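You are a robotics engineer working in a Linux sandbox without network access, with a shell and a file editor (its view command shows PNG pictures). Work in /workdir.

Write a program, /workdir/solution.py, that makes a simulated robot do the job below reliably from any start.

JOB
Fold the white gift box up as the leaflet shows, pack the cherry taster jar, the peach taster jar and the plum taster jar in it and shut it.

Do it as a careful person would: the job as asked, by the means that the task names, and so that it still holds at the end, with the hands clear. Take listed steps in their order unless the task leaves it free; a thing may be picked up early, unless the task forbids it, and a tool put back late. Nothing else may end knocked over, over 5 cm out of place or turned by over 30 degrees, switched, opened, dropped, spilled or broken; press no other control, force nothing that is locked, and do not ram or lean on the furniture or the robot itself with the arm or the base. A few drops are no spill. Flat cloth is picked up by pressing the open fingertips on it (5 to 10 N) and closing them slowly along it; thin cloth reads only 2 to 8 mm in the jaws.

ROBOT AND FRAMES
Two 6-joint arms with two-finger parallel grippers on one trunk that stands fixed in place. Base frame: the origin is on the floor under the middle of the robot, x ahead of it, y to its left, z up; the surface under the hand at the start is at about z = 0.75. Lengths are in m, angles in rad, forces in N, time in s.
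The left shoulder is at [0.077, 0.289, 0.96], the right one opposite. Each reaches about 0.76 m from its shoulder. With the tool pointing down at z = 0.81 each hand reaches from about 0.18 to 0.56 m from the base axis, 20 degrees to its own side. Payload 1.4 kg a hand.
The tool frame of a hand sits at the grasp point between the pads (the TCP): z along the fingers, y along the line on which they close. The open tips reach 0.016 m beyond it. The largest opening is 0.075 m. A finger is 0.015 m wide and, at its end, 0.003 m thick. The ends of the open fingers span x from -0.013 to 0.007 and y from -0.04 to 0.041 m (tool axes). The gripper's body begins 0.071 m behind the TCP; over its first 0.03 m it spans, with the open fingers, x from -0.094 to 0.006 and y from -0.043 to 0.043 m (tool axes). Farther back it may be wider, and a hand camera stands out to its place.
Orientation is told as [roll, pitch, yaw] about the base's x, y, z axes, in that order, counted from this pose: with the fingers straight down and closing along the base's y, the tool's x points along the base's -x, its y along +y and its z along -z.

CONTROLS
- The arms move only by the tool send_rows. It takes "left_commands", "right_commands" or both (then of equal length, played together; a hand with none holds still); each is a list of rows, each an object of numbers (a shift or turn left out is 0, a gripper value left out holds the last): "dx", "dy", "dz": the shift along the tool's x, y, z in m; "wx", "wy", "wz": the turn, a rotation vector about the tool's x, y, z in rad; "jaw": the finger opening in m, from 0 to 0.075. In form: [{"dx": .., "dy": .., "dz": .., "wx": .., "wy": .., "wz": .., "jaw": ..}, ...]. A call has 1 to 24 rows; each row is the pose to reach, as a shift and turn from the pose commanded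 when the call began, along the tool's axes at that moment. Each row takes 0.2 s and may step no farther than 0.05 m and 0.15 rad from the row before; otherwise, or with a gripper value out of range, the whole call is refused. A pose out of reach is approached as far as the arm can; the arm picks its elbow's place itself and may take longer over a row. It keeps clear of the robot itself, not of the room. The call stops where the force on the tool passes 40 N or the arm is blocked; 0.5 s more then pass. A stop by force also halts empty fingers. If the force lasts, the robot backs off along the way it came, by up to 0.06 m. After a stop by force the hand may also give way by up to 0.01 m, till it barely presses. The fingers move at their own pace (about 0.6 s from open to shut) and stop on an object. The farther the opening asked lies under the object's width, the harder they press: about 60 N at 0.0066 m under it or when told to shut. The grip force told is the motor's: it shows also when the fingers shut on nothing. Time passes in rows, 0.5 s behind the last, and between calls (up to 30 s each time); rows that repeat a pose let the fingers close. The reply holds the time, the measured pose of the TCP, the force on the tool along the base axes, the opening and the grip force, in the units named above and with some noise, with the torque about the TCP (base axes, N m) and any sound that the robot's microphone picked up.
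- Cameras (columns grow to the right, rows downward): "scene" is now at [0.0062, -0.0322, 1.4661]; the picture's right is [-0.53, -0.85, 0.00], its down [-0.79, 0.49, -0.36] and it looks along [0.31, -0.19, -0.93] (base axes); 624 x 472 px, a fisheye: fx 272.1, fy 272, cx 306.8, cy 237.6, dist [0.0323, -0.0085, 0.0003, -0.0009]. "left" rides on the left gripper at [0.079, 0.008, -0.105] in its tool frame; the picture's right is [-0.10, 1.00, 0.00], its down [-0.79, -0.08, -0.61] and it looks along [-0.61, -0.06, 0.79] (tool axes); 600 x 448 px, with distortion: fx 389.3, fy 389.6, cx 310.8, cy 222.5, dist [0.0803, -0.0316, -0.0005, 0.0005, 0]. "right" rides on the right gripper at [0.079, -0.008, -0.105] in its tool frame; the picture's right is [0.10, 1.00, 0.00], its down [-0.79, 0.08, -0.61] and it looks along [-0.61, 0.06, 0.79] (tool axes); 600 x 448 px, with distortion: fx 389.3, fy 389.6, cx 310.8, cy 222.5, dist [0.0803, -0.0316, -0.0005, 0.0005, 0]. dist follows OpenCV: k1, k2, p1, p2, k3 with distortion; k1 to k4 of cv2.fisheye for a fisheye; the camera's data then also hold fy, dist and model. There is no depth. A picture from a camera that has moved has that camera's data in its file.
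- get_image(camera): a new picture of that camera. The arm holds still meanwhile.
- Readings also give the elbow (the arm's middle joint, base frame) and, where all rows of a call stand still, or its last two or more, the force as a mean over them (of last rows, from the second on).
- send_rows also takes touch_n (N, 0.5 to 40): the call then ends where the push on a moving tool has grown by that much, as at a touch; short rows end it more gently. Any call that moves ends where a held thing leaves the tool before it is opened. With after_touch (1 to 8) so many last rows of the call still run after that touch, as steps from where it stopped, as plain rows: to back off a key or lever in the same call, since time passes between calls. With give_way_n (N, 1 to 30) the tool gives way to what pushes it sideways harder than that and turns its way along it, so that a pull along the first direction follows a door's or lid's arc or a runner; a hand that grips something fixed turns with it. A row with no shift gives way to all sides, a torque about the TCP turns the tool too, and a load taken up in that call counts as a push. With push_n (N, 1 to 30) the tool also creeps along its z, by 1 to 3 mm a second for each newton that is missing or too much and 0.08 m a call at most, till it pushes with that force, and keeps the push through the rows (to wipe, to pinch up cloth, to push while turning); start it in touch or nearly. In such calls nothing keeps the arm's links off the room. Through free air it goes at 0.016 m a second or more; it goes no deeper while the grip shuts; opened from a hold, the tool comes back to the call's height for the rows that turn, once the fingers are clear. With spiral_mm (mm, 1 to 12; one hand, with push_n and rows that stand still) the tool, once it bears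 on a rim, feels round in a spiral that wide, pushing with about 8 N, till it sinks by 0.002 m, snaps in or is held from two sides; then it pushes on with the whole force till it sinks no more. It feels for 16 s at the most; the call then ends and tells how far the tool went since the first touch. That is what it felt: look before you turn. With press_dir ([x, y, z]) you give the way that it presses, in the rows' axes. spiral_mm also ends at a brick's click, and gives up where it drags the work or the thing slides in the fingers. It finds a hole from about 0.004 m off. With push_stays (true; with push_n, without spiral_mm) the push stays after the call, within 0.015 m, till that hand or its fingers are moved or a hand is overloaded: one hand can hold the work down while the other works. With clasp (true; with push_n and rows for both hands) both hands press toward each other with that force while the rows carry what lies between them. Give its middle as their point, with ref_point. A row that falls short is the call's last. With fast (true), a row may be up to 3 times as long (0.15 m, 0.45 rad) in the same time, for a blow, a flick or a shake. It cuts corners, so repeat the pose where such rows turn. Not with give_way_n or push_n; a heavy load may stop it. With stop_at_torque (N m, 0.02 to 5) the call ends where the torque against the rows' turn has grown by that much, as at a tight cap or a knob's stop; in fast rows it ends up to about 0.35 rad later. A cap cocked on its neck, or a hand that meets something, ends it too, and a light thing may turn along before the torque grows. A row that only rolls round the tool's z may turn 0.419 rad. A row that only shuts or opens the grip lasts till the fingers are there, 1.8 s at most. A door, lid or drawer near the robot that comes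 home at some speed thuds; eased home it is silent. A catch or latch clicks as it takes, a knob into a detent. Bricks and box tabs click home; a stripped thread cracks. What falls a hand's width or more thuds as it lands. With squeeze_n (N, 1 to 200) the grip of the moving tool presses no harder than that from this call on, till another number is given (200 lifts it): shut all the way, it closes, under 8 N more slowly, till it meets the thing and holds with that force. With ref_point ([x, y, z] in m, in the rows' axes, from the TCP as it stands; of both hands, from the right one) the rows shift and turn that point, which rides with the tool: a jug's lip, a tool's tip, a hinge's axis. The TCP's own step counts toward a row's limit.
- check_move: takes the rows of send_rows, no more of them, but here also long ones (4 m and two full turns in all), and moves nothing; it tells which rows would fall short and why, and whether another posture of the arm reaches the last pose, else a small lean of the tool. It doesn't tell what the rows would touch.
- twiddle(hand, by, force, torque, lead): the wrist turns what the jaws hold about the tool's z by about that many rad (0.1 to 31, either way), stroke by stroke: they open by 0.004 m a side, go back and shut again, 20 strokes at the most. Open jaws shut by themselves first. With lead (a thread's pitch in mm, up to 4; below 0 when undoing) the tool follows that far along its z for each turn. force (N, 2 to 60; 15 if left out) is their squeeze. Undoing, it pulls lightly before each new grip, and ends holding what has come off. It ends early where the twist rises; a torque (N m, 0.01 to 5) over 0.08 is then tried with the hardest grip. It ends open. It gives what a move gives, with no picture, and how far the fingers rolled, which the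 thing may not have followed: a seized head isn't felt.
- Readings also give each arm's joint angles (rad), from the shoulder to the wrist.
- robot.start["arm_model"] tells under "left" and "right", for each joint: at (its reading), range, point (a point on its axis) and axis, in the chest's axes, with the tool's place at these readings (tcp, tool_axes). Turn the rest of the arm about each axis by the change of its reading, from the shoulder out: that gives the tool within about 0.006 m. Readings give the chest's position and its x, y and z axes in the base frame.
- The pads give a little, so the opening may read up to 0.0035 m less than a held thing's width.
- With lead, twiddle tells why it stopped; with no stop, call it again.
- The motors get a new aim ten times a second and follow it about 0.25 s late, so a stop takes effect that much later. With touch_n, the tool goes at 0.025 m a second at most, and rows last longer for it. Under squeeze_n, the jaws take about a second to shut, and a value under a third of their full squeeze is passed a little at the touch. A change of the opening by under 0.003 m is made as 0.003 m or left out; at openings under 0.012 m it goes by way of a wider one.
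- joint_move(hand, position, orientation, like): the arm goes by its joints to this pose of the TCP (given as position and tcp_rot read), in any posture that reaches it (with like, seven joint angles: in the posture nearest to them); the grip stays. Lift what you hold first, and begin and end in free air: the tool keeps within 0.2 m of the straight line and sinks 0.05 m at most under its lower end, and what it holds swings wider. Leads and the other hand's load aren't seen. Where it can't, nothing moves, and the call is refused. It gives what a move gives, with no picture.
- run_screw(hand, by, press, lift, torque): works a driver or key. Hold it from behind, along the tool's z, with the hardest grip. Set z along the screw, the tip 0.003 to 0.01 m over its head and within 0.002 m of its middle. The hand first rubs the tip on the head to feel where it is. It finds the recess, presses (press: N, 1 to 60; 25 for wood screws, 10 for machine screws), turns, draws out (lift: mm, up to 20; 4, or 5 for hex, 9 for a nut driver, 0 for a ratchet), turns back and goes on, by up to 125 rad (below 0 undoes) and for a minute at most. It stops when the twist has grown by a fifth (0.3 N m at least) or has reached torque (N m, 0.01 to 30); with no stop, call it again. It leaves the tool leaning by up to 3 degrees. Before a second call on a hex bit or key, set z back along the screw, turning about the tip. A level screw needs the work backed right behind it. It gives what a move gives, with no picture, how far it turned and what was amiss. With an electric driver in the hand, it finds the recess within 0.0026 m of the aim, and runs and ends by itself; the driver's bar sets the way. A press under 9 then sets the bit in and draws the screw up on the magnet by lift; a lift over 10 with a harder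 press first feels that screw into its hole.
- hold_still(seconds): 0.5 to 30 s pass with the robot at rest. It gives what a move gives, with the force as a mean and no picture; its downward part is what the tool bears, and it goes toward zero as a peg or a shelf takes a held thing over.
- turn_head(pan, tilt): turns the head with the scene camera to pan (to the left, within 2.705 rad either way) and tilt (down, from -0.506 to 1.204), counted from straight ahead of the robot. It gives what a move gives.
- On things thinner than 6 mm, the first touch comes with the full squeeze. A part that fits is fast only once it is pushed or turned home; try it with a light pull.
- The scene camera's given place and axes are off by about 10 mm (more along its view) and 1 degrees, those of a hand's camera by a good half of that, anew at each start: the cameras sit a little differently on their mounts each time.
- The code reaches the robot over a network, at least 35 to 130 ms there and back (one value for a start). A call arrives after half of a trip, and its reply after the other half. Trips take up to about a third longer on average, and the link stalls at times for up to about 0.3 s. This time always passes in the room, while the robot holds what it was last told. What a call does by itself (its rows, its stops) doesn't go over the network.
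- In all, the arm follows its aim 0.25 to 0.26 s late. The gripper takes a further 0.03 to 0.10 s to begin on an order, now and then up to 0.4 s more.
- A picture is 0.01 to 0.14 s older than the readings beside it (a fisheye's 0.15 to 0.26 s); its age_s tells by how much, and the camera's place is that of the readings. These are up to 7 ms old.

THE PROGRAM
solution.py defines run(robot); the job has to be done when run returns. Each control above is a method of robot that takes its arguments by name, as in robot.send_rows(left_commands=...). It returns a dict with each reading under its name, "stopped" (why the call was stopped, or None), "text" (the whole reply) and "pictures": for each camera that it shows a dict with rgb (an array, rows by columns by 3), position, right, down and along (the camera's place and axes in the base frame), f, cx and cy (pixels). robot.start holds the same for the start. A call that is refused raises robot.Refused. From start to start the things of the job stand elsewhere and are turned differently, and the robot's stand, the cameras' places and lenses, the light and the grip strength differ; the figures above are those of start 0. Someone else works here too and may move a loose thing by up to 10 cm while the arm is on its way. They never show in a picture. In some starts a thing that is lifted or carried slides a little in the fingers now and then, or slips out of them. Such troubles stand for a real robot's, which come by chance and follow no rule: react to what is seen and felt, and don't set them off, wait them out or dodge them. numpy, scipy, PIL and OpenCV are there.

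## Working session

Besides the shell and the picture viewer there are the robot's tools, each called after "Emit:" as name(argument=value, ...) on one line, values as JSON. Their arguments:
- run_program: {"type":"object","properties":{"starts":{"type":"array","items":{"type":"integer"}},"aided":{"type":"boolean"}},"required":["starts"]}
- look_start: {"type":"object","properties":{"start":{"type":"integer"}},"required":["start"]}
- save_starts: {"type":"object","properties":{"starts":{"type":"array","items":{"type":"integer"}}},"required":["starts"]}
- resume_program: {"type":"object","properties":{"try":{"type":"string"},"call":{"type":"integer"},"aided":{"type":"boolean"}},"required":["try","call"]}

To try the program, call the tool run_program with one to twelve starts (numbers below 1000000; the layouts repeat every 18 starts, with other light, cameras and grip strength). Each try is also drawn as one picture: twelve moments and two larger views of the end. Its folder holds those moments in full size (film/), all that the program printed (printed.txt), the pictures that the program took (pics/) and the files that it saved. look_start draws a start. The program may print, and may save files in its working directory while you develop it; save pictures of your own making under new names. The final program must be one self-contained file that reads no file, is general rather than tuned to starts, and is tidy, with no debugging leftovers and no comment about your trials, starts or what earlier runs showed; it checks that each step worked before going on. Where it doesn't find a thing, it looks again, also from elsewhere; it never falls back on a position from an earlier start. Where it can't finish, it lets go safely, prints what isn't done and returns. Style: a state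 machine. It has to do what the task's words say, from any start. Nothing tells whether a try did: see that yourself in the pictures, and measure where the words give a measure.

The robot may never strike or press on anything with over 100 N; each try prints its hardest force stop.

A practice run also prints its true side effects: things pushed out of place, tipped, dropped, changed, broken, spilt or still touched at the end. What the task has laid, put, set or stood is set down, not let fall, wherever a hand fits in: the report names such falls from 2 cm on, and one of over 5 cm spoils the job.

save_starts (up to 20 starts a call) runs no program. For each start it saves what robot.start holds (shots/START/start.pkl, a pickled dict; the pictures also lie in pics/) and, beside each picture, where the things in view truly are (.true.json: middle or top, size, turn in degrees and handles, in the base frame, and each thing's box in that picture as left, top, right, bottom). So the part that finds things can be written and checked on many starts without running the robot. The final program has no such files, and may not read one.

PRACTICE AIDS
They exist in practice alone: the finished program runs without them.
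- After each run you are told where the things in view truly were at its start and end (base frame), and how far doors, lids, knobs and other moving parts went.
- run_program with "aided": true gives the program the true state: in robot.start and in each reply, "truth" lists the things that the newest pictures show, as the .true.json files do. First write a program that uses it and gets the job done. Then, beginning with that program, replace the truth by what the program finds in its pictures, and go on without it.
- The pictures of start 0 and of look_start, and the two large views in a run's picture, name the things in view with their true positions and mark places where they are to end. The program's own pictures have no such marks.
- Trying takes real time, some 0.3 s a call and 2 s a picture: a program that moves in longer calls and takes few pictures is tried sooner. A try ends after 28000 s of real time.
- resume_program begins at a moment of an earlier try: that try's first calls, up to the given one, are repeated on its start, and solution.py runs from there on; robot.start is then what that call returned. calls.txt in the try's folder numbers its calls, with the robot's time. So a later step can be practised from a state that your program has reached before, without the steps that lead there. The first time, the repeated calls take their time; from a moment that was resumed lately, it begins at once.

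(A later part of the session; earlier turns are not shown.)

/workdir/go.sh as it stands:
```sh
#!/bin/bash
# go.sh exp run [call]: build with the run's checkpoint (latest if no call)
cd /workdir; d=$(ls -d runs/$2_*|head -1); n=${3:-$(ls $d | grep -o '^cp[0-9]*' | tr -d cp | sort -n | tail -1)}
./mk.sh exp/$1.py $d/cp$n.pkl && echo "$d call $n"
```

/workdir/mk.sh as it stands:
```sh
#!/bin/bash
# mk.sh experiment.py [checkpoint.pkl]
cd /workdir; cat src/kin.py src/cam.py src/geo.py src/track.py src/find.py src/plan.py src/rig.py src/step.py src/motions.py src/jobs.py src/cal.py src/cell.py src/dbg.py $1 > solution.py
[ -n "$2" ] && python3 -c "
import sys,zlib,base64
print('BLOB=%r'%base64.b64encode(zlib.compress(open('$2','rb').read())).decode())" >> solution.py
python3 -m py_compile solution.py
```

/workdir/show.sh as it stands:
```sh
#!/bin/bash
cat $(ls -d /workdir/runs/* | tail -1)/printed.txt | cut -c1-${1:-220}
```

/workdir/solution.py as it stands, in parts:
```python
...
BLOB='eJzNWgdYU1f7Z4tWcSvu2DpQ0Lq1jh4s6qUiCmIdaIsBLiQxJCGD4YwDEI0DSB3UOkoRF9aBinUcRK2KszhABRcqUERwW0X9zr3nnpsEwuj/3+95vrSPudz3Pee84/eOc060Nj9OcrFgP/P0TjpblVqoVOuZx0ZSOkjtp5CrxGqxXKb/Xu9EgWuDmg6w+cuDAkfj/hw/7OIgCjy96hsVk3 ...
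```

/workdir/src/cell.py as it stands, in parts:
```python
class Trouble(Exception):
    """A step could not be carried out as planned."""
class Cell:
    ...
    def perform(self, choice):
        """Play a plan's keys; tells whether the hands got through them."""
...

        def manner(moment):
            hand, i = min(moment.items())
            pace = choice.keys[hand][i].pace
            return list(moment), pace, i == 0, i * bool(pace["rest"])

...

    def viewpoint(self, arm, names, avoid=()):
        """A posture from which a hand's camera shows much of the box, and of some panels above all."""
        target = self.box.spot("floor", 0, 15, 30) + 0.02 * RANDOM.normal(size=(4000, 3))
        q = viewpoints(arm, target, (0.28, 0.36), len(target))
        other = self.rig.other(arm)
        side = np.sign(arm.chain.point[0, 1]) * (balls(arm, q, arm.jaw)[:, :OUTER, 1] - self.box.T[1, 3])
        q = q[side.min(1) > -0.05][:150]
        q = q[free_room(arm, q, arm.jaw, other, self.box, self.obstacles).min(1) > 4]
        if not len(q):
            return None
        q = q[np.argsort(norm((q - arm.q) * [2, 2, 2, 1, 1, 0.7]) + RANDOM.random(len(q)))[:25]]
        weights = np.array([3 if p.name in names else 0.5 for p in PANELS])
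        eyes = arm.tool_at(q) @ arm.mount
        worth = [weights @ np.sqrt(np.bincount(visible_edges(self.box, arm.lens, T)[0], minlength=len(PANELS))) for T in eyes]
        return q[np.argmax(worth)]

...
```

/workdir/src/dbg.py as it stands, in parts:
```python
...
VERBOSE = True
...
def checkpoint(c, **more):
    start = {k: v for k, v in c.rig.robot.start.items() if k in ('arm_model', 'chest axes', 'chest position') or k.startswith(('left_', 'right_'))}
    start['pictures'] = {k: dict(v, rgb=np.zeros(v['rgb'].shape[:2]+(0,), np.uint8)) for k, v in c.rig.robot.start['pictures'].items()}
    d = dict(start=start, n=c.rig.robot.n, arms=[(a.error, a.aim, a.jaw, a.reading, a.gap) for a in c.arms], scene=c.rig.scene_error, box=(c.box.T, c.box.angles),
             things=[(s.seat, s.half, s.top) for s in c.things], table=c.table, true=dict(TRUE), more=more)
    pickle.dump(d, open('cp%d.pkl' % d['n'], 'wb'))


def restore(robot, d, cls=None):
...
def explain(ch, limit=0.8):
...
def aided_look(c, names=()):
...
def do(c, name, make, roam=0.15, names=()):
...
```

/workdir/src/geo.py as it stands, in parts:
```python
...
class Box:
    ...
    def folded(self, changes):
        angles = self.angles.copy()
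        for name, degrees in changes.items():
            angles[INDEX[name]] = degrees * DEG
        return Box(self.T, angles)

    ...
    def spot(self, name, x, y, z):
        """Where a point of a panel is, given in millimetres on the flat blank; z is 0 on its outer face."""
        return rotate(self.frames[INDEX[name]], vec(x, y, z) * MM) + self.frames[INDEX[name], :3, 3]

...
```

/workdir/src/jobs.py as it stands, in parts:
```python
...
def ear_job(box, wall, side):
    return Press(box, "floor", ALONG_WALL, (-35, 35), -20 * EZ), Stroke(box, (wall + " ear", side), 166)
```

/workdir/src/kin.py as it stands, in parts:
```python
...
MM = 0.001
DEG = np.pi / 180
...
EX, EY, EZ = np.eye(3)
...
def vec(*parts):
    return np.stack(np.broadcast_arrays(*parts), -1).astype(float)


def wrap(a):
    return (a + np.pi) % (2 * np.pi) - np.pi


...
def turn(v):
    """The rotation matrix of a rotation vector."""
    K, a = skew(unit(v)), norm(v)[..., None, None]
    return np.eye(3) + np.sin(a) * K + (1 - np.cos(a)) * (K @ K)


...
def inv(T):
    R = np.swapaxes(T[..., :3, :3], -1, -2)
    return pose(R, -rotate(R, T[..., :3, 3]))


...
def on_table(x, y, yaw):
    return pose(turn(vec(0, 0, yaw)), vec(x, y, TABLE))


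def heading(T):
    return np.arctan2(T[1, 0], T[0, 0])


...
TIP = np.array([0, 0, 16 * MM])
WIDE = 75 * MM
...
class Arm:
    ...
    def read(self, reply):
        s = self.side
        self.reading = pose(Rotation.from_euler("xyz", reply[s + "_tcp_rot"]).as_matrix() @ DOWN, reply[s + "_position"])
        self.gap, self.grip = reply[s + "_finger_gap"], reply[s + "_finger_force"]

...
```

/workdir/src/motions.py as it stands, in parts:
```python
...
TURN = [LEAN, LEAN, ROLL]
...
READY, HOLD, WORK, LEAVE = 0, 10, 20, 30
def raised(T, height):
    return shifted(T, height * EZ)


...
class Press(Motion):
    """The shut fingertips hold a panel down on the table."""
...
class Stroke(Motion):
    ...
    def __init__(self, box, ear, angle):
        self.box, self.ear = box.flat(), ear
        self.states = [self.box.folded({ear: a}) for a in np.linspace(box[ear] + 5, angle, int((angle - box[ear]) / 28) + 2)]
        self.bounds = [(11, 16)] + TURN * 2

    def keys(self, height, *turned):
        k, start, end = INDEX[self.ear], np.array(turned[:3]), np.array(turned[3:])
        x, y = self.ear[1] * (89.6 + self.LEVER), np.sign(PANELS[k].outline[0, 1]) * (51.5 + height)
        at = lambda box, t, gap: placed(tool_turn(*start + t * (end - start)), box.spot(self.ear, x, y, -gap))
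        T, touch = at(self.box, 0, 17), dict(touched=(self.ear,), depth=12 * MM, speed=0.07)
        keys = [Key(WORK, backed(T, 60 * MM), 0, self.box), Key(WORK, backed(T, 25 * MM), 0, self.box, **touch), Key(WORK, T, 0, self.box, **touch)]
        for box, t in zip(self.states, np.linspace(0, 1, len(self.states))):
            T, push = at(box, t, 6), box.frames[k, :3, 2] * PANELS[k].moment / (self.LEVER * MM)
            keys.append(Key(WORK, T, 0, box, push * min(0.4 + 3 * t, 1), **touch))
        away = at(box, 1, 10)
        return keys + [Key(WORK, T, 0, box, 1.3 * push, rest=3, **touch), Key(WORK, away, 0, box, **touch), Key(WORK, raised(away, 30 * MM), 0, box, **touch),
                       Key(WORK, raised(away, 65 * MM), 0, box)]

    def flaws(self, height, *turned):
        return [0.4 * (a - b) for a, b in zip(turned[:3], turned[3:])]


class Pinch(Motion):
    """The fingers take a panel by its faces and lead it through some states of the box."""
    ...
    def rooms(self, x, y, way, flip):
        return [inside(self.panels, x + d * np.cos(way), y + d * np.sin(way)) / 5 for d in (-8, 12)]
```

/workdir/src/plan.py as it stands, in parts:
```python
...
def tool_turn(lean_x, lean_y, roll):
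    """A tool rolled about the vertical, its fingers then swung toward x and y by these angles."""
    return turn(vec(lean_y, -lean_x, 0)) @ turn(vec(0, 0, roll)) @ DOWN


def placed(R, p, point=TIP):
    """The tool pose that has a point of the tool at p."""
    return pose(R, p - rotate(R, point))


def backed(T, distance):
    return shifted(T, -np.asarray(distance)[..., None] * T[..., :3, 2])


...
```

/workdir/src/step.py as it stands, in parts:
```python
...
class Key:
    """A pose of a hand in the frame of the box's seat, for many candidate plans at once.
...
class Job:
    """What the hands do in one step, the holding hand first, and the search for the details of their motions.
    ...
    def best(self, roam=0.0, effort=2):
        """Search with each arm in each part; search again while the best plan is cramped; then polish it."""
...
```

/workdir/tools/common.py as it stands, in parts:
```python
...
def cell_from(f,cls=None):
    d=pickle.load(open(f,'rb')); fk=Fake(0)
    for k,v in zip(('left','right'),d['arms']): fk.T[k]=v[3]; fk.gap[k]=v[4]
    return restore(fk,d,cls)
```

```bash
cd /workdir && cat >> src/motions.py <<'E'


class Roll(Motion):
    """One open finger raises a side flap and rolls it over; the other comes down outside it, and the two squeeze it home."""
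    # Outer wall, wall top and inner wall; the opening; the push along the flap's normal and downward.
    WAY = [((60, 10, 10), WIDE, 2.0, 0), ((88, 13, 13), WIDE, 2.2, 0), ((90, 30, 22), WIDE, 4.0, 0), ((90, 48, 32), WIDE, 3.5, 1),
           ((90, 60, 45), WIDE, 0, 4.5), ((90, 68, 52), 46 * MM, 0, 4.5), ((90, 80, 65), 28 * MM, 0, 3), ((90, 90, 90), 10 * MM, 0, 0)]

    def __init__(self, box, side):
        self.box, self.side = box.flat(), side
        self.flap = [(name, side) for name in ("outer", "top", "inner")]
        self.ears = {(name, side): 90 for name in ("front ear", "back ear")}
        self.bounds = [(-25, 25), (-0.2, 0.7), (-0.9, 0.9), (-0.9, 0.9), (-1, 1)]

    def keys(self, y, lean, first, last, flip):
        s, keys = self.side, []
        touch = dict(touched=self.flap + list(self.ears), speed=0.06)

        def at(box, jaw, t, gap):
            angle = max(sum(box[name] for name in self.flap), 105) * DEG
            along, normal = vec(s * np.cos(angle), 0, np.sin(angle)), vec(-s * np.sin(angle), 0, np.cos(angle))
            R = turn(vec(0, s * lean * (1 - t), 0)) @ tool_turn(0, first + t * (last - first), np.sign(flip) * np.pi / 2)
            tip = box.spot(self.flap[2], s * 221, y, 0) - 19 * MM * along - gap * MM * normal
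            return placed(R, tip, vec(0, s * np.sign(flip) * jaw / 2, TIP[2])), normal

        T = at(self.box, WIDE, 0, 22)[0]
        keys = [Key(WORK, raised(T, 45 * MM), WIDE, self.box), Key(WORK, T, WIDE, self.box), Key(WORK, at(self.box, WIDE, 0, 5)[0], WIDE, self.box, **touch)]
        for i, (angles, jaw, push, down) in enumerate(self.WAY):
            box = self.box.folded({**dict(zip(self.flap, angles)), **self.ears})
            T, normal = at(box, jaw, min(i / 4, 1), 3 * (i < 4))
            keys.append(Key(WORK, T, jaw, box, push * normal - down * EZ, depth=(30 if i < 4 else 75) * MM, **touch, **(dict(squeeze_n=25) if i > 5 else {})))
        touch["depth"] = 75 * MM
        return keys + [Key(WORK, T, 0, box, **touch, rest=8, squeeze_n=25), Key(WORK, T, 30 * MM, box, **touch, rest=2), Key(WORK, backed(T, 70 * MM), 30 * MM, box)]

    def flaws(self, y, lean, first, last, flip):
        return [y / 15, lean, first - last]
E
cat >> src/jobs.py <<'E'


def pinch_front(box, states, forces):
    return (Pinch(box, ("front",), (-72, 72), (-92, -80), (0.6, np.pi - 0.6), states, forces),)


def carry_job(box, stops):
    flat = box.flat()
    states = [flat.at(raised(stop, 28 * MM)) for stop in stops] + [flat.at(stops[-1])]
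    return pinch_front(box, states, [0 * EZ] * len(stops) + [-1.5 * EZ])


def tilt_job(box, side):
    outer = ("outer", side)
    angles = list(np.linspace(box[outer], 62, 4)[1:]) + [30]
    states = [box.folded({outer: a}).flat(outer) for a in angles] + [box.folded({outer: 30}).flat()]
    return pinch_front(box, states, np.outer([3.5, 4, 4.5, 1, 1], -EZ))


def roll_job(box, side):
    return Press(box, "floor", sorted((-side * 70, side * 10)), (-30, 30), -18 * EZ), Roll(box, side)
E
python3 - <<'E'
s=open('/workdir/src/cell.py').read()
def rep(a,b):
    global s
    assert a in s,a
    s=s.replace(a,b)
rep('''    def viewpoint(self''','''    def carry_to(self, goal):
        """Lift the box by its front wall and set it down on a seat, or on the way there."""
        seat = self.box.seat()
        shift, spin = goal[:2, 3] - seat[:2, 3], wrap(heading(goal) - heading(seat))
        for share in (1, 0.5):
            stops = [inv(seat) @ on_table(*seat[:2, 3] + t * shift, heading(seat) + t * spin) for t in np.linspace(0, share, 3 + int(2 * abs(spin)))]
            choice = Job(self, *carry_job(self.box, stops)).best()
            if VERBOSE: explain(choice)
            if choice.room > 0.5:
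                return self.perform(choice)
        raise Trouble("the box can't be carried")

    def viewpoint(self''')
open('/workdir/src/cell.py','w').write(s)
s=open('/workdir/src/motions.py').read()
rep("for d in (-8, 12)]\n","for d in (-8, 12)] + [(abs(x) - 14) / 7] * (\"front\" in self.panels)\n")
open('/workdir/src/motions.py','w').write(s)
s=open('/workdir/src/dbg.py').read()
a=s.index("def do(")
s=s[:a]+'''def do(c, name, make, roam=0.18, names=()):
    for _ in range(3):
        t0 = time.time(); ch = Job(c, *make(c.box)).best()
        print(name, '%.0fs' % (time.time() - t0)); explain(ch)
        if ch.room > 0.5 and ch.cost < 40: break
        far = Job(c, *make(c.box)).best(roam); explain(far)
        if far.room < 0.5 and far.cost > ch.cost - 5:
            if ch.room > 0.1: break
            raise Trouble('no plan')
        (c.carry_to if c.box['front'] > 50 else c.drag_to)(far.seat); aided_look(c)
    ok = c.perform(ch)
    if not ok: print('STOPPED')
    aided_look(c, names); checkpoint(c, **c.more)
'''
open('/workdir/src/dbg.py','w').write(s)
E
cat > tools/t11.py <<'E'
exec(open('/workdir/tools/common.py').read())
c=cell_from('runs/038_start2/cp201.pkl'); b=c.box.at(c.box.seat())
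ears={(w+' ear',s):80 for w in ('front','back') for s in (1,-1)}
b2=b.folded(ears); b3=b2.folded({('outer',1):30,('outer',-1):30})
for name,box,job in (('be+',b,lambda b:ear_job(b,'back',1)),('be-',b,lambda b:ear_job(b,'back',-1)),('tilt+',b2,lambda b:tilt_job(b,1)),('tilt-',b2,lambda b:tilt_job(b,-1)),('roll+',b3,lambda b:roll_job(b,1)),('roll-',b3,lambda b:roll_job(b,-1))):
    c.box=box
    t0=time.time(); ch=Job(c,*job(box)).best(0.18); print(name,'%.1fs'%(time.time()-t0)); explain(ch)
E
OMP_NUM_THREADS=1 python3 tools/t11.py
```

```text
be+ 2.7s
  l cost 8.6 room 1.25 flaws 6.4 seat 1.5
  x -33 7.39 0.33 0.04 3.32 16 -0.76 -0.58 -1.09 -0.99 0.14 -2.36 0.42 0.16 -2.44
be- 2.8s
  l cost 4.5 room 1.26 flaws 2.8 seat 1.0
  x -9.47 -6.49 -0.32 0.06 -2.64 14 0.66 -0.70 -1.96 1.00 -0.14 -1.79 0.40 0.13 2.05
tilt+ 0.6s
  r cost 0.3 room 1.60 flaws 0.0 seat 0.3
  x -26 -89 1.56 0.35 0.42 0.10 -0.86
tilt- 0.8s
  r cost 0.0 room 1.60 flaws 0.0 seat 0.0
  x 38 -90 1.55 0.01 0.42 0.05 -0.08
roll+ 3.1s
  l cost 1.1 room 1.33 flaws 0.2 seat 0.2
  x -66 10 0.30 -0.01 -0.50 0.77 0.02 0.41 0.47 0.12 0.42 0.09 -0.96
roll- 3.0s
  r cost 2.7 room 1.06 flaws 0.4 seat 1.1
  x 70 12 -0.27 0.03 3.67 2.76 0.40 0.68 0.70 0.43 0.37 0.00 -1.90
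```

```bash
cd /workdir && cat > exp/e22.py <<'E'
def run(robot):
    c=restore(robot,BLOB)
    for wall,side in (('front',-1),('back',-1),('front',1),('back',1)):
        do(c,'ear %s %d'%(wall,side),lambda b:ear_job(b,wall,side))
E
./go.sh e22 038 201
```

```text
runs/038_start2 call 201
```

Emit:
resume_program(try="038_start2", call=201, aided=true)

```text
start 2: the program ran to its end; ended at 815 s after 96 calls; force stops 0; side effects: none; picture: runs/041_start2/film.png
truly, at the start (base frame, m): white gift box middle [0.389, 0.171, 0.751], turned -64.0 degrees; cherry taster jar middle [0.385, -0.25, 0.773], turned -68.0 degrees; white gift box inside top [0.393, 0.173, 0.753], turned -64.0 degrees; peach taster jar middle [0.459, -0.22, 0.773], turned -68.0 degrees; plum taster jar middle [0.533, -0.189, 0.773], turned -68.0 degrees; white gift box front wall middle [0.315, 0.136, 0.751], turned to 0.0 degrees (shut 90.0, open 0.0); white gift box right front ear middle [0.365, 0.035, 0.751], turned to -0.0 degrees (shut 90.0, open 0.0); white gift box left front ear middle [0.267, 0.238, 0.751], turned to -0.0 degrees (shut 90.0, open 0.0); white gift box right outer wall middle [0.443, 0.06, 0.751], turned to -0.0 degrees (shut 90.0, open 0.0); white gift box left outer wall middle [0.335, 0.283, 0.751], turned to -0.0 degrees (shut 90.0, open 0.0); white gift box back wall middle [0.463, 0.207, 0.751], turned to -0.0 degrees (shut 90.0, open 0.0); white gift box right wall top middle [0.458, 0.029, 0.751], turned to -0.0 degrees (shut 90.0, open 0.0); white gift box left wall top middle [0.32, 0.313, 0.751], turned to -0.0 degrees (shut 90.0, open 0.0); white gift box right back ear middle [0.51, 0.105, 0.751], turned to 0.0 degrees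 (shut 90.0, open 0.0); white gift box right inner wall middle [0.472, 0.0, 0.751], turned to -0.0 degrees (shut 90.0, open 0.0); white gift box left back ear middle [0.412, 0.308, 0.751], turned to 0.0 degrees (shut 90.0, open 0.0)
truly, at the end (base frame, m): white gift box middle [0.363, 0.148, 0.751], turned -73.0 degrees; cherry taster jar middle [0.385, -0.25, 0.773], turned -68.0 degrees; white gift box inside top [0.366, 0.149, 0.753], turned -73.0 degrees; peach taster jar middle [0.459, -0.22, 0.773], turned -68.0 degrees; plum taster jar middle [0.533, -0.189, 0.773], turned -68.0 degrees; white gift box front wall middle [0.301, 0.129, 0.779], turned to 65.6 degrees (shut 90.0, open 0.0); white gift box left front ear middle [0.296, 0.22, 0.787], turned to 93.9 degrees (shut 90.0, open 0.0); white gift box right front ear middle [0.347, 0.051, 0.787], turned to 94.8 degrees (shut 90.0, open 0.0); white gift box right lid wing middle [0.487, 0.077, 0.851], turned to 0.1 degrees (shut 90.0, open 0.0); white gift box left back ear middle [0.382, 0.248, 0.788], turned to 89.3 degrees (shut 90.0, open 0.0); white gift box right back ear middle [0.434, 0.075, 0.788], turned to 89.6 degrees (shut 90.0, open 0.0); white gift box lid middle [0.457, 0.177, 0.851], turned to 13.9 degrees (shut 90.0, open 0.0); white gift box right outer wall middle [0.398, 0.029, 0.752], turned to 0.5 degrees (shut 90.0, open 0.0); white gift box left lid wing middle [0.427, 0.276, 0.851], turned to 0.1 degrees (shut 90.0, open 0.0); white gift box right wall top middle [0.408, -0.003, 0.752], turned to 1.1 degrees (shut 90.0, open 0.0); white gift box tuck flap middle [0.48, 0.183, 0.924], turned to -0.2 degrees (shut 90.0, open 0.0)
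truly, parts that move: white gift box front wall turns from 90 (shut) to 0 (open) degrees: 0 at the start, 0 to 81.6 on the way, 65.6 at the end; white gift box right front ear turns from 90 (shut) to 0 (open) degrees: -0 at the start, -12.8 to 172 on the way, 94.8 at the end; white gift box left front ear turns from 90 (shut) to 0 (open) degrees: -0 at the start, -12.8 to 172 on the way, 93.9 at the end; white gift box right outer wall turns from 90 (shut) to 0 (open) degrees: -0 at the start, -0 to 0.9 on the way, 0.5 at the end; white gift box left outer wall turns from 90 (shut) to 0 (open) degrees: -0 at the start, -0 to 0.1 on the way, 0.1 at the end; white gift box back wall turns from 90 (shut) to 0 (open) degrees: -0 at the start, -0 to 70.9 on the way, 58.3 at the end; white gift box right wall top turns from 90 (shut) to 0 (open) degrees: -0 at the start, -0 to 1.1 on the way, 1.1 at the end; white gift box left wall top turns from 90 (shut) to 0 (open) degrees: -0 at the start, -0 to 0.2 on the way, 0.2 at the end
lbe=89 rfe=172 (394 137 y-54 t0) 
743 key 13 r 55,-40,52 F 0,-1,0 g0 | F=59 B=61 L=14 lfe=94 lbe=89 rfe=144 (394 137 y-54 t0) 
744 key 14 r 53,-41,84 F 1,-1,1 g0 | F=64 B=61 L=14 lfe=94 lbe=89 rfe=96 (394 137 y-54 t0) 
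746 key 4 l 0,-30,39 F -1,0,3 g0 | F=64 B=61 L=14 lfe=94 lbe=89 rfe=95 (394 137 y-54 t0) 
look 270: F=64 B=61 L=14 rfe=95 lfe=94 lbe=89 box(0.386 0.134 0.751 y-55 t0) share 0.89 off [ 0.1  0.1 -0.1 -0.2  0.7  0.6]
ear back 1 4s
  l cost 62.6 room -0.46 flaws 7.4 seat 0.0; 1.1 obst 0.2 b59; 1.2 box(h1) -0.5 b6
  x -38 -16 0.04 0.19 2.30 16 -0.83 0.64 1.12 -0.85 0.23 3.65 0.39 0.13 -0.95
  l cost 11.6 room 0.47 flaws 2.9 seat 0.1; 1.2 box(h1) 0.5 b23; 1.3 box(h1) 0.6 b6
  x 11 -18 0.27 0.14 1.55 16 -0.91 0.19 1.41 -0.41 0.63 0.92 0.36 0.15 -1.28
  r cost 0.0 room 1.60 flaws 0.0 seat 0.0
  x 49 -80 1.57 -0.52 0.39 0.13 -0.95
770 key 1 r 50,-59,15 F 0,1,-1 g26 | F=64 B=61 L=14 lfe=94 lbe=89 rfe=95 (394 137 y-54 t0) 
773 key 2 r 50,-56,16 F 0,0,0 g2 | F=64 B=62 L=14 lfe=94 lbe=89 rfe=95 (395 137 y-54 t0) 
775 key 5 r 0,-88,39 F 0,0,1 g2 | F=55 B=62 L=14 lfe=94 lbe=89 rfe=95 (362 147 y-73 t11) 
777 key 6 r -1,-88,16 F 0,1,-2 g2 | F=66 B=62 L=14 lfe=94 lbe=89 rfe=95 (362 148 y-73 t0) 
778 key 7 r -1,-86,15 F 0,0,0 g26 | F=66 B=62 L=14 lfe=94 lbe=89 rfe=95 (362 148 y-73 t0) 
780 key 8 r -10,-109,69 F 0,-1,1 g26 | F=66 B=62 L=14 lfe=94 lbe=89 rfe=95 (362 148 y-73 t0) 
look 283: F=66 B=62 L=14 rfe=95 lfe=95 lbe=89 box(0.354 0.145 0.750 y-74 t0) share 0.91 off [-0.1  0.  -0.1 -0.  -0.1  0.5]
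ear back 1 3s
  l cost 6.9 room 0.58 flaws 2.2 seat 0.0; 1.2 box(h1) 0.6 b23; 1.3 box(h1) 0.6 b6
  x 20 -15 0.15 0.14 1.95 16 -0.94 0.16 1.44 -0.71 0.41 0.46 0.35 0.14 -1.29
794 key 1 l 21,-16,12 F 1,0,-3 g0 | F=66 B=62 L=14 lfe=94 lbe=89 rfe=95 (362 148 y-73 t0) 
796 key 2 l 9,-26,-1 F 1,2,-16 g0 | F=66 B=62 L=14 lfe=94 lbe=89 rfe=95 (362 148 y-73 t0) 
803 key 9 r 57,52,27 F -1,1,-1 g0 | F=66 B=59 L=14 lfe=94 lbe=89 rfe=95 rbe=164 (362 148 y-73 t0) 
805 key 10 r 57,54,26 F -1,2,-1 g0 | F=66 B=58 L=14 lfe=94 lbe=89 rfe=95 rbe=166 (362 148 y-73 t0) 
806 key 12 r 57,41,53 F -1,0,0 g0 | F=66 B=58 L=14 lfe=94 lbe=89 rfe=95 rbe=133 (362 148 y-73 t0) 
807 key 13 r 56,41,86 F 0,0,0 g0 | F=66 B=58 L=14 lfe=94 lbe=89 rfe=95 rbe=91 (362 148 y-73 t0) 
809 key 4 l 14,-21,41 F 0,0,1 g0 | F=66 B=58 L=14 lfe=94 lbe=89 rfe=95 rbe=90 (363 148 y-73 t0) 
look 297: F=65 B=58 L=14 rfe=95 rbe=90 lfe=93 lbe=89 box(0.354 0.146 0.750 y-74 t0) share 0.86 off [ 0.2 -0.4  0.1 -1.4  1.2  0.1]
```

```bash
cd /workdir && ./show.sh 150 | head -62
```

```text
ear front -1 4s
  r cost 90.6 room -0.36 flaws 3.3 seat 0.0; 0.2 lag 0.3; 1.6 obst 0.0 b58; 1.2 box(h1) 0.2 b9; 1.2 arms 0.7; 1.3 box(h1) -0.4 b6; 1.4 box(h1) 0.6 b6
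  x -16 -21 -0.09 0.20 0.92 12 0.68 -0.20 -1.30 0.91 -0.02 0.74 0.44 0.05 -0.07
  r cost 9.2 room 0.81 flaws 5.6 seat 1.4
  x 15 -8.60 -0.27 -0.03 -3.38 11 0.51 0.78 2.28 0.91 0.12 1.91 0.35 -0.01 -2.18
  l cost 0.0 room 1.96 flaws 0.0 seat 0.0
  x -50 -80 1.57 0.29 0.44 0.05 -0.07
590 key 1 l -51,-56,17 F 0,0,-1 g26 | F=82 B=71 L=14 lfe=-13 rfe=-13 (436 50 y-6 t0) 
593 key 2 l -50,-56,16 F 0,0,0 g2 | F=82 B=71 L=14 lfe=-13 rfe=-13 (434 54 y-3 t0) 
598 key 9 l -108,5,40 F -1,0,1 g2 | F=69 B=70 L=14 lfe=-13 rfe=-13 (359 4 y-124 t13) 
600 key 10 l -110,6,16 F 1,0,-3 g2 | F=82 B=70 L=14 lfe=-13 rfe=-13 (360 4 y-124 t0) 
601 key 11 l -108,4,15 F 1,0,-1 g26 | F=82 B=70 L=14 lfe=-13 rfe=-13 (360 4 y-124 t0) 
602 key 12 l -118,11,75 F -1,0,2 g26 | F=82 B=70 L=14 lfe=-13 rfe=-13 (360 4 y-124 t0) 
look 214: F=81 B=71 L=14 rfe=-13 lfe=-13 box(0.350 0.002 0.750 y-124 t0) share 0.90 off [ 0.3  0.2  0.6 -2.2  1.4  0.2]
ear front -1 2s
  r cost 7.3 room 1.20 flaws 6.7 seat 0.0
  x 24 -23 -0.27 -0.08 -3.54 14 0.59 0.53 2.67 0.62 -0.07 2.58 0.35 0.00 -2.16
616 key 1 r 27,-21,10 F 0,0,-1 g0 | F=82 B=70 L=14 lfe=-13 rfe=-13 (360 4 y-124 t0) 
618 key 2 r 33,-21,1 F 0,-1,-18 g0 | F=82 B=70 L=14 lfe=-13 rfe=-13 (360 4 y-124 t0) 
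625 key 10 l -52,-46,19 F 1,-1,-1 g0 | F=70 B=70 L=14 lfe=172 rfe=-13 (360 4 y-124 t0) 
627 key 11 l -51,-49,19 F 1,-1,-1 g0 | F=64 B=70 L=14 lfe=172 rfe=-12 (359 4 y-124 t0) 
628 key 13 l -55,-35,46 F 0,0,1 g0 | F=64 B=70 lfe=140 rfe=-12 (359 4 y-124 t0) 
629 key 14 l -53,-35,81 F -1,0,1 g0 | F=64 B=70 L=14 lfe=95 rfe=-12 (359 4 y-124 t0) 
631 key 4 r 34,-22,40 F 0,0,1 g0 | F=64 B=70 L=14 lfe=94 rfe=-12 (359 4 y-124 t0) 
look 228: F=64 B=70 L=14 rfe=-12 lfe=94 box(0.350 0.000 0.750 y-124 t0) share 0.86 off [-0.  -0.2  0.5 -1.  -0.3 -0.3]
ear back -1 4s
  r cost 13.6 room 0.69 flaws 9.5 seat 0.0; 1.0 obst 0.8 b59; 1.2 box(h1) 0.7 b28
  x 55 -7.65 -0.26 0.23 3.58 16 0.98 0.47 1.72 0.56 0.26 3.58 0.35 0.00 -2.17
650 key 1 r 58,-10,8 F 0,0,-1 g0 | F=64 B=70 L=14 lfe=94 rfe=-12 (359 4 y-124 t0) 
652 key 2 r 63,-12,1 F 0,0,-18 g0 | F=64 B=70 L=14 lfe=94 rfe=-12 (359 4 y-124 t0) 
663 key 9 l -54,48,23 F 0,1,0 g0 | F=64 B=63 L=14 lfe=94 lbe=164 rfe=-12 (359 4 y-124 t0) 
664 key 10 l -55,49,23 F 0,1,0 g0 | F=64 B=61 L=14 lfe=94 lbe=164 rfe=-12 (359 4 y-124 t0) 
666 key 12 l -53,34,49 F -1,-1,1 g0 | F=64 B=61 L=14 lfe=94 lbe=93 rfe=-12 (359 4 y-124 t0) 
667 key 13 l -54,35,83 F -1,-1,1 g0 | F=64 B=61 L=14 lfe=94 lbe=89 rfe=-12 (359 4 y-124 t0) 
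669 key 4 r 64,-16,39 F 0,0,1 g0 | F=64 B=61 L=14 lfe=94 lbe=89 rfe=-12 (360 4 y-124 t0) 
look 243: F=64 B=61 L=14 rfe=-12 lfe=94 lbe=89 box(0.350 0.001 0.750 y-124 t0) share 0.84 off [ 0.   0.2  0.5 -2.5 -0.  -0.1]
ear front 1 6s
  l cost 390.4 room -1.08 flaws 3.8 seat 0.0; 1.2 lee 0.8; 1.8 obst -1.1 b58; 1.2 box(h1) -1.1 b5; 1.3 box(h1) -0.1 b28; 1.4 box(h1) -0.3 b6; 1.5 box(
  x 4.14 -28 0.18 0.16 2.17 16 -0.34 -0.40 0.80 -0.85 0.08 2.79 0.35 0.00 -2.17
  l cost 30.6 room -0.09 flaws 3.0 seat 1.6; 1.2 box(h1) -0.1 b22; 1.3 box(h1) 0.7 b5
  x 11 -32 0.09 -0.06 2.34 16 -0.18 0.64 0.10 -1.00 0.14 1.62 0.39 0.13 -0.96
  l cost 0.0 room 1.60 flaws 0.0 seat 0.0
  x -40 -80 1.57 0.02 0.35 0.00 -2.17
700 key 1 l -41,-60,14 F -1,3,-4 g26 | F=64 B=61 L=14 lfe=94 lbe=89 rfe=-12 (360 4 y-124 t0) 
703 key 2 l -40,-57,15 F 0,2,-3 g2 | F=64 B=61 L=14 lfe=94 lbe=89 rfe=-12 (359 4 y-123 t0) 
706 key 7 l -92,-101,40 F -1,0,-1 g2 | F=54 B=61 L=14 lfe=94 lbe=89 rfe=-12 (392 137 y-55 t11) 
708 key 8 l -91,-99,14 F -1,1,-3 g2 | F=65 B=61 L=14 lfe=94 lbe=89 rfe=-12 (395 137 y-54 t0) 
709 key 9 l -93,-100,14 F -1,0,-1 g26 | F=65 B=61 L=14 lfe=94 lbe=89 rfe=-12 (395 137 y-54 t0) 
711 key 10 l -70,-112,70 F 0,0,1 g26 | F=65 B=61 L=14 lfe=94 lbe=89 rfe=-12 (395 137 y-54 t0) 
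look 256: F=65 B=61 L=14 rfe=-12 lfe=94 lbe=90 box(0.386 0.134 0.751 y-55 t0) share 0.90 off [-0.1  0.   0.1 -1.4  0.7  0.6]
ear front 1 4s
  l cost 18.5 room 0.19 flaws 3.2 seat 0.0; 1.2 box(h1) 0.2 b22; 1.3 box(h1) 0.8 b5
  x 9.10 -29 0.21 -0.01 1.62 16 -0.09 0.65 0.04 -1.00 0.22 1.51 0.39 0.13 -0.95
  l cost 21.4 room 0.19 flaws 5.8 seat 0.1; 1.2 box(h1) 0.2 b22; 1.3 box(h1) 0.8 b5
  x -23 -19 0.27 -0.04 -0.81 16 -0.09 0.65 0.05 -1.00 0.20 1.33 0.37 0.16 -1.10
731 key 1 l 11,-29,11 F 1,0,-2 g0 | F=65 B=61 L=14 lfe=94 lbe=89 rfe=-12 (395 137 y-54 t0) 
733 key 2 l -1,-30,-1 F 1,1,-17 g0 | F=65 B=61 L=14 lfe=94 lbe=89 rfe=-12 (395 137 y-54 t0) 
740 key 10 r 53,-47,23 F -1,-1,-1 g0 | F=62 B=61 L=14 lfe=94 lbe=89 rfe=172 (394 137 y-54 t0) 
742 key 11 r 52,-49,22 F -2,-1,-1 g0 | F=56 B=61 L=14 lfe=94 lbe=89 rfe=172 (394 137 y-54 t0) 
743 key 13 r 55,-40,52 F 0,-1,0 g0 | F=59 B=61 L=14 lfe=94 lbe=89 rfe=144 (394 137 y-54 t0) 
744 key 14 r 53,-41,84 F 1,-1,1 g0 | F=64 B=61 L=14 lfe=94 lbe=89 rfe=96 (394 137 y-54 t0) 
746 key 4 l 0,-30,39 F -1,0,3 g0 | F=64 B=61 L=14 lfe=94 lbe=89 rfe=95 (394 137 y-54 t0) 
```

View /workdir/runs/041_start2/film/11_815s.png

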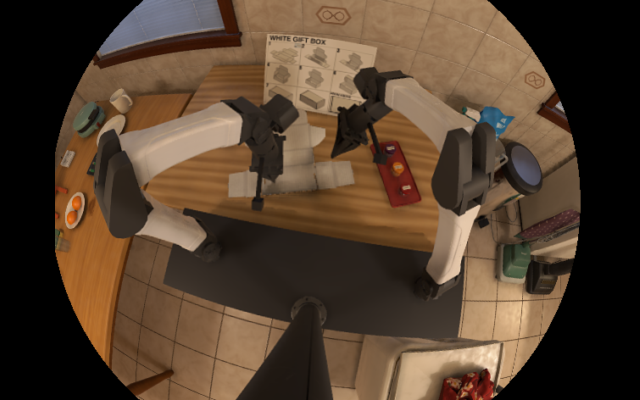

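```bash
cd /workdir && python3 - <<'E'
s=open('/workdir/src/jobs.py').read()
def rep(a,b):
    global s
    assert a in s,a
    s=s.replace(a,b)
rep('[flat.at(stops[-1])]','[flat.at(stops[-1]).folded({"front": a}) for a in (88, 80)]')
rep('[-1.5 * EZ])','[-1.5 * EZ] * 2)')
rep('[box.folded({outer: 30}).flat()]','[box.folded({outer: 30, "front": a}).flat() for a in (88, 80)]')
rep('states = [box.folded({outer: a}).flat(outer)','states = [box.folded({outer: a, "front": 85}).flat(outer)')
rep('[3.5, 4, 4.5, 1, 1]','[3.5, 4, 4.5, 1, 1, 1]')
rep('side), 166)','side), 160)')
open('/workdir/src/jobs.py','w').write(s)
s=open('/workdir/src/motions.py').read()
rep('self.bounds = [(11, 16)] + TURN * 2','self.bounds = [(11, 24)] + TURN * 2')
rep('return [0.4 * (a - b) for a, b in zip(turned[:3], turned[3:])]','return [(height - 14) / 8] + [0.4 * (a - b) for a, b in zip(turned[:3], turned[3:])]')
rep('Key(WORK, T, 0, box, 1.3 * push, rest=3, **touch)','Key(WORK, T, 0, box, push, rest=2, **touch)')
open('/workdir/src/motions.py','w').write(s)
s=open('/workdir/src/cell.py').read()
rep('''        def manner(moment):
            hand, i = min(moment.items())
            pace = choice.keys[hand][i].pace
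            return list(moment), pace, i == 0, i * bool(pace["rest"])''','''        def manner(moment):
            hand, i = min(moment.items())
            pace = choice.keys[hand][i].pace
            return list(moment), pace, i == 0, i * (bool(pace["rest"]) or VERBOSE > 1)''')
open('/workdir/src/cell.py','w').write(s)
E
cat > exp/e23.py <<'E'
def run(robot):
    global VERBOSE
    c=restore(robot,BLOB); VERBOSE=2
    for side in (1,-1):
        do(c,'tilt %d'%side,lambda b:tilt_job(b,side))
    do(c,'roll 1',lambda b:roll_job(b,1))
E
./go.sh e23 041 297
```

```text
runs/041_start2 call 297
```

Emit:
resume_program(try="041_start2", call=297, aided=true)

```text
start 2: the program ran to its end; ended at 919 s after 58 calls; force stops 0; side effects: none; picture: runs/042_start2/film.png
truly, at the start (base frame, m): white gift box middle [0.389, 0.171, 0.751], turned -64.0 degrees; cherry taster jar middle [0.385, -0.25, 0.773], turned -68.0 degrees; white gift box inside top [0.393, 0.173, 0.753], turned -64.0 degrees; peach taster jar middle [0.459, -0.22, 0.773], turned -68.0 degrees; plum taster jar middle [0.533, -0.189, 0.773], turned -68.0 degrees; white gift box front wall middle [0.315, 0.136, 0.751], turned to 0.0 degrees (shut 90.0, open 0.0); white gift box right front ear middle [0.365, 0.035, 0.751], turned to -0.0 degrees (shut 90.0, open 0.0); white gift box left front ear middle [0.267, 0.238, 0.751], turned to -0.0 degrees (shut 90.0, open 0.0); white gift box right outer wall middle [0.443, 0.06, 0.751], turned to -0.0 degrees (shut 90.0, open 0.0); white gift box left outer wall middle [0.335, 0.283, 0.751], turned to -0.0 degrees (shut 90.0, open 0.0); white gift box back wall middle [0.463, 0.207, 0.751], turned to -0.0 degrees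 (shut 90.0, open 0.0); white gift box right wall top middle [0.458, 0.029, 0.751], turned to -0.0 degrees (shut 90.0, open 0.0); white gift box left wall top middle [0.32, 0.313, 0.751], turned to -0.0 degrees (shut 90.0, open 0.0); white gift box right back ear middle [0.51, 0.105, 0.751], turned to 0.0 degrees (shut 90.0, open 0.0); white gift box right inner wall middle [0.472, 0.0, 0.751], turned to -0.0 degrees (shut 90.0, open 0.0); white gift box left back ear middle [0.412, 0.308, 0.751], turned to 0.0 degrees (shut 90.0, open 0.0)
truly, at the end (base frame, m): white gift box middle [0.367, 0.148, 0.751], turned -72.0 degrees; cherry taster jar middle [0.385, -0.25, 0.773], turned -68.0 degrees; white gift box inside top [0.371, 0.149, 0.753], turned -72.0 degrees; peach taster jar middle [0.459, -0.22, 0.773], turned -68.0 degrees; plum taster jar middle [0.533, -0.189, 0.773], turned -68.0 degrees; white gift box right wall top middle [0.409, 0.022, 0.802], turned to 35.2 degrees (shut 90.0, open 0.0); white gift box right inner wall middle [0.4, 0.047, 0.819], turned to 66.3 degrees (shut 90.0, open 0.0); white gift box right front ear middle [0.363, 0.051, 0.784], turned to 87.9 degrees (shut 90.0, open 0.0); white gift box right outer wall middle [0.402, 0.04, 0.775], turned to 50.5 degrees (shut 90.0, open 0.0); white gift box right back ear middle [0.439, 0.075, 0.788], turned to 87.1 degrees (shut 90.0, open 0.0); white gift box left front ear middle [0.306, 0.221, 0.784], turned to 93.4 degrees (shut 90.0, open 0.0); white gift box right lid wing middle [0.488, 0.078, 0.854], turned to 0.1 degrees (shut 90.0, open 0.0); white gift box front wall middle [0.313, 0.13, 0.781], turned to 79.9 degrees (shut 90.0, open 0.0); white gift box left wall top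 middle [0.319, 0.292, 0.779], turned to 0.2 degrees (shut 90.0, open 0.0); white gift box left inner wall middle [0.31, 0.32, 0.793], turned to -0.0 degrees (shut 90.0, open 0.0); white gift box left outer wall middle [0.329, 0.262, 0.764], turned to 25.0 degrees (shut 90.0, open 0.0)
truly, parts that move: white gift box front wall turns from 90 (shut) to 0 (open) degrees: 0 at the start, 0 to 87.5 on the way, 79.9 at the end; white gift box right front ear turns from 90 (shut) to 0 (open) degrees: -0 at the start, -12.8 to 172 on the way, 87.9 at the end; white gift box left front ear turns from 90 (shut) to 0 (open) degrees: -0 at the start, -12.8 to 172 on the way, 93.4 at the end; white gift box right outer wall turns from 90 (shut) to 0 (open) degrees: -0 at the start, -0 to 93.9 on the way, 50.5 at the end; white gift box left outer wall turns from 90 (shut) to 0 (open) degrees: -0 at the start, -0 to 56.7 on the way, 25 at the end; white gift box back wall turns from 90 (shut) to 0 (open) degrees: -0 at the start, -0 to 70.9 on the way, 62 at the end; white gift box right wall top turns from 90 (shut) to 0 (open) degrees: -0 at the start, -0 to 72.1 on the way, 35.2 at the end; white gift box left wall top turns from 90 (shut) to 0 (open) degrees: -0 at the start, -0 to 0.2 on the way, 0.2 at the end
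93 lbe=88 lO=25 rfe=94 rbe=88 rO=27 (367 147 y-72 t0) 
869 key 10 l -32,-67,77 F 0,-1,3 g26 | F=80 B=61 L=14 lfe=93 lbe=88 lO=25 rfe=94 rbe=88 (367 147 y-72 t0) 
look 331: F=80 B=61 L=14 rfe=94 rbe=89 rO=27 lfe=94 lbe=88 lO=25 box(0.359 0.145 0.751 y-72 t0) share 0.84 off [ 0.   0.1  0.5 -0.7  0.9  1.1]
roll 1 3s
  l cost 1.0 room 1.13 flaws 0.2 seat 0.0
  x -38 -16 0.06 0.20 -4.00 0.13 -0.13 0.47 0.60 0.37 0.36 0.14 -1.26
884 key 1 l -37,-16,10 F 0,0,0 g0 | F=80 B=61 lfe=93 lbe=88 lO=25 rfe=94 rbe=88 rO=27 (367 147 y-72 t0) 
886 key 2 l -47,-26,0 F 0,1,-13 g0 | F=80 B=61 lfe=93 lbe=88 lO=25 rfe=94 rbe=88 rO=27 (367 147 y-72 t0) 
891 key 1 r 270,1,56 F 0,1,-2 g75 | F=80 B=61 lfe=93 lbe=88 lO=25 rfe=94 (367 147 y-72 t0) 
892 key 2 r 255,-1,50 F 0,0,0 g75 | F=80 B=61 lfe=93 lbe=88 lO=25 rfe=94 (367 147 y-72 t0) 
894 key 3 r 182,0,110 F -2,1,-2 g75 | F=80 B=61 lfe=93 lbe=88 lO=25 rfe=94 rO=58 rT=12 rI=11 (367 147 y-72 t0) 
896 key 4 r 115,2,112 F -1,0,0 g75 | F=80 B=61 lfe=93 lbe=88 lO=25 rfe=104 rbe=94 rO=92 rT=10 rI=8 (367 148 y-72 t0) 
897 key 5 r 94,1,99 F -2,0,-3 g75 | F=80 B=61 lfe=93 lbe=88 lO=25 rfe=117 rbe=98 rO=94 rT=31 rI=13 (367 148 y-72 t0) 
898 key 6 r 85,0,78 F 0,0,-4 g75 | F=80 B=61 lfe=93 lbe=88 lO=25 rfe=106 rbe=97 rO=93 rT=57 rI=19 (366 148 y-72 t0) 
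899 key 7 r 86,0,55 F 0,0,-4 g75 | F=80 B=61 lfe=93 lbe=88 lO=25 rfe=103 rbe=97 rO=92 rT=64 rI=44 (366 148 y-72 t0) 
901 key 8 r 77,-6,38 F 0,0,-2 g55 | F=80 B=62 lfe=93 lbe=88 lO=25 rfe=89 rbe=88 rO=87 rT=72 rI=57 (366 148 y-72 t0) 
901 key 9 r 76,-6,30 F 0,1,-4 g39 | F=80 B=62 lfe=93 lbe=88 lO=25 rfe=89 rbe=91 rO=89 rT=68 rI=74 (366 148 y-72 t0) 
904 key 10 r 90,-2,25 F 0,1,-2 g12 | F=80 B=62 lfe=93 lbe=88 lO=25 rfe=89 rbe=90 rO=90 rT=62 rI=112 (367 148 y-72 t0) 
906 key 11 r 91,-2,25 F -1,2,-2 g8 | F=80 B=62 lfe=93 lbe=88 lO=25 rfe=90 rbe=90 rO=90 rT=58 rI=122 (367 148 y-72 t0) 
908 key 12 r 88,0,26 F 0,1,-2 g30 | F=80 B=62 lfe=93 lbe=88 lO=25 rfe=89 rbe=89 rO=89 rT=48 rI=112 (367 148 y-72 t0) 
909 key 13 r 90,-36,79 F 0,0,0 g30 | F=80 B=62 lfe=93 lbe=88 lO=25 rfe=88 rbe=87 rO=59 rT=37 rI=69 (366 148 y-72 t0) 
911 key 3 l -43,-20,4 F 0,0,2 g0 | F=80 B=62 lfe=93 lbe=88 lO=25 rfe=88 rbe=87 rO=59 rT=37 rI=70 (366 148 y-72 t0) 
912 key 4 l -44,-26,41 F 0,0,1 g0 | F=80 B=62 lfe=93 lbe=88 lO=25 rfe=88 rbe=87 rO=59 rT=37 rI=70 (366 148 y-72 t0) 
look 355: F=80 B=62 L=13 rfe=88 rbe=87 rO=51 rT=35 rI=66 lfe=94 lbe=88 lO=25 box(0.360 0.145 0.749 y-72 t0) share 0.86 off [ 0.1 -0.2  0.7  0.3  0.5 -0.6]
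```

```bash
cd /workdir && ./show.sh 170 | head -42
```

```text
tilt 1 1s
  r cost 0.0 room 1.57 flaws 0.0 seat 0.0
  x 70 -91 1.35 -0.23 0.35 0.15 -1.28
824 key 1 r 72,-62,26 F 0,1,-1 g26 | F=66 B=57 L=14 lfe=94 lbe=88 rfe=94 rbe=89 (362 149 y-73 t0) 
827 key 2 r 72,-61,25 F 0,0,-1 g2 | F=64 B=57 L=14 lfe=94 lbe=88 rfe=94 rbe=89 (361 149 y-74 t0) 
828 key 3 r 84,-52,33 F -1,0,-4 g2 | F=84 B=58 L=14 lfe=94 lbe=88 rfe=94 rbe=89 rO=20 (362 143 y-73 t20) 
830 key 4 r 96,-52,34 F -1,0,-5 g2 | F=85 B=58 L=14 lfe=94 lbe=88 rfe=94 rbe=88 rO=40 (369 127 y-73 t40) 
832 key 5 r 106,-52,32 F -1,0,-4 g2 | F=85 B=60 L=14 lfe=94 lbe=88 rfe=94 rbe=88 rO=60 (377 103 y-74 t60) 
833 key 6 r 85,-50,34 F 1,-1,-1 g2 | F=84 B=60 L=14 lfe=94 rfe=94 rbe=88 rO=30 (367 140 y-73 t30) 
835 key 7 r 71,-48,29 F 1,0,-1 g2 | F=87 B=60 L=14 lfe=94 lbe=88 rfe=94 rbe=88 rO=28 (364 151 y-73 t1) 
836 key 8 r 71,-52,28 F 0,0,-2 g2 | F=79 B=60 L=14 lfe=94 lbe=88 rfe=94 rbe=88 rO=28 (364 151 y-73 t0) 
837 key 9 r 74,-55,25 F 0,0,1 g26 | F=79 B=60 L=14 lfe=94 lbe=88 rfe=94 rbe=88 rO=28 (364 151 y-73 t0) 
839 key 10 r 63,-66,83 F -1,-1,2 g26 | F=79 B=60 L=14 lfe=94 lbe=88 rfe=94 rbe=88 rO=28 (364 151 y-73 t0) 
look 314: F=79 B=60 L=14 rfe=94 rbe=89 rO=29 lfe=95 lbe=89 box(0.355 0.147 0.751 y-74 t0) share 0.88 off [-0.   0.3 -0.1 -1.6 -0.3  1.4]
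tilt -1 1s
  l cost 0.0 room 1.69 flaws 0.0 seat 0.0
  x -29 -81 1.57 0.74 0.35 0.15 -1.29
855 key 1 l -28,-54,18 F 0,0,-1 g25 | F=79 B=60 L=14 lfe=94 lbe=88 rfe=94 rbe=88 rO=28 (364 151 y-73 t0) 
857 key 2 l -30,-55,17 F 0,0,0 g2 | F=79 B=61 L=14 lfe=94 lbe=88 rfe=94 rbe=88 rO=28 (361 151 y-73 t0) 
859 key 3 l -43,-53,36 F 2,0,-5 g2 | F=85 B=61 L=14 lfe=94 lbe=88 lO=19 rfe=94 rbe=88 rO=28 (360 160 y-72 t19) 
860 key 4 l -58,-53,53 F 2,1,-5 g2 | F=86 B=61 L=14 lfe=94 lbe=88 lO=38 rfe=94 rbe=88 rO=28 (356 175 y-72 t38) 
862 key 5 l -76,-54,63 F -1,0,-3 g2 | F=86 B=61 L=14 lfe=93 lbe=88 lO=57 rfe=94 rbe=88 rO=28 (348 196 y-73 t57) 
864 key 6 l -50,-56,41 F -3,-1,5 g2 | F=86 B=61 L=14 lfe=93 lbe=88 lO=26 rfe=94 rbe=88 rO=28 (354 169 y-71 t21) 
865 key 7 l -22,-50,22 F -1,1,-5 g2 | F=88 B=61 L=14 lfe=93 lbe=88 lO=26 rfe=94 rbe=88 rO=27 (367 147 y-72 t3) 
866 key 8 l -22,-52,18 F -1,1,-3 g2 | F=80 B=61 L=14 lfe=93 lbe=88 lO=26 rfe=94 rbe=88 rO=27 (367 147 y-72 t1) 
867 key 9 l -29,-55,16 F 0,0,0 g26 | F=80 B=61 L=14 lfe=93 lbe=88 lO=25 rfe=94 rbe=88 rO=27 (367 147 y-72 t0) 
869 key 10 l -32,-67,77 F 0,-1,3 g26 | F=80 B=61 L=14 lfe=93 lbe=88 lO=25 rfe=94 rbe=88 (367 147 y-72 t0) 
look 331: F=80 B=61 L=14 rfe=94 rbe=89 rO=27 lfe=94 lbe=88 lO=25 box(0.359 0.145 0.751 y-72 t0) share 0.84 off [ 0.   0.1  0.5 -0.7  0.9  1.1]
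roll 1 3s
  l cost 1.0 room 1.13 flaws 0.2 seat 0.0
  x -38 -16 0.06 0.20 -4.00 0.13 -0.13 0.47 0.60 0.37 0.36 0.14 -1.26
884 key 1 l -37,-16,10 F 0,0,0 g0 | F=80 B=61 lfe=93 lbe=88 lO=25 rfe=94 rbe=88 rO=27 (367 147 y-72 t0) 
886 key 2 l -47,-26,0 F 0,1,-13 g0 | F=80 B=61 lfe=93 lbe=88 lO=25 rfe=94 rbe=88 rO=27 (367 147 y-72 t0) 
891 key 1 r 270,1,56 F 0,1,-2 g75 | F=80 B=61 lfe=93 lbe=88 lO=25 rfe=94 (367 147 y-72 t0) 
892 key 2 r 255,-1,50 F 0,0,0 g75 | F=80 B=61 lfe=93 lbe=88 lO=25 rfe=94 (367 147 y-72 t0) 
894 key 3 r 182,0,110 F -2,1,-2 g75 | F=80 B=61 lfe=93 lbe=88 lO=25 rfe=94 rO=58 rT=12 rI=11 (367 147 y-72 t0) 
896 key 4 r 115,2,112 F -1,0,0 g75 | F=80 B=61 lfe=93 lbe=88 lO=25 rfe=104 rbe=94 rO=92 rT=10 rI=8 (367 148 y-72 t0) 
897 key 5 r 94,1,99 F -2,0,-3 g75 | F=80 B=61 lfe=93 lbe=88 lO=25 rfe=117 rbe=98 rO=94 rT=31 rI=13 (367 148 y-72 t0) 
898 key 6 r 85,0,78 F 0,0,-4 g75 | F=80 B=61 lfe=93 lbe=88 lO=25 rfe=106 rbe=97 rO=93 rT=57 rI=19 (366 148 y-72 t0) 
899 key 7 r 86,0,55 F 0,0,-4 g75 | F=80 B=61 lfe=93 lbe=88 lO=25 rfe=103 rbe=97 rO=92 rT=64 rI=44 (366 148 y-72 t0) 
901 key 8 r 77,-6,38 F 0,0,-2 g55 | F=80 B=62 lfe=93 lbe=88 lO=25 rfe=89 rbe=88 rO=87 rT=72 rI=57 (366 148 y-72 t0) 
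901 key 9 r 76,-6,30 F 0,1,-4 g39 | F=80 B=62 lfe=93 lbe=88 lO=25 rfe=89 rbe=91 rO=89 rT=68 rI=74 (366 148 y-72 t0) 
```

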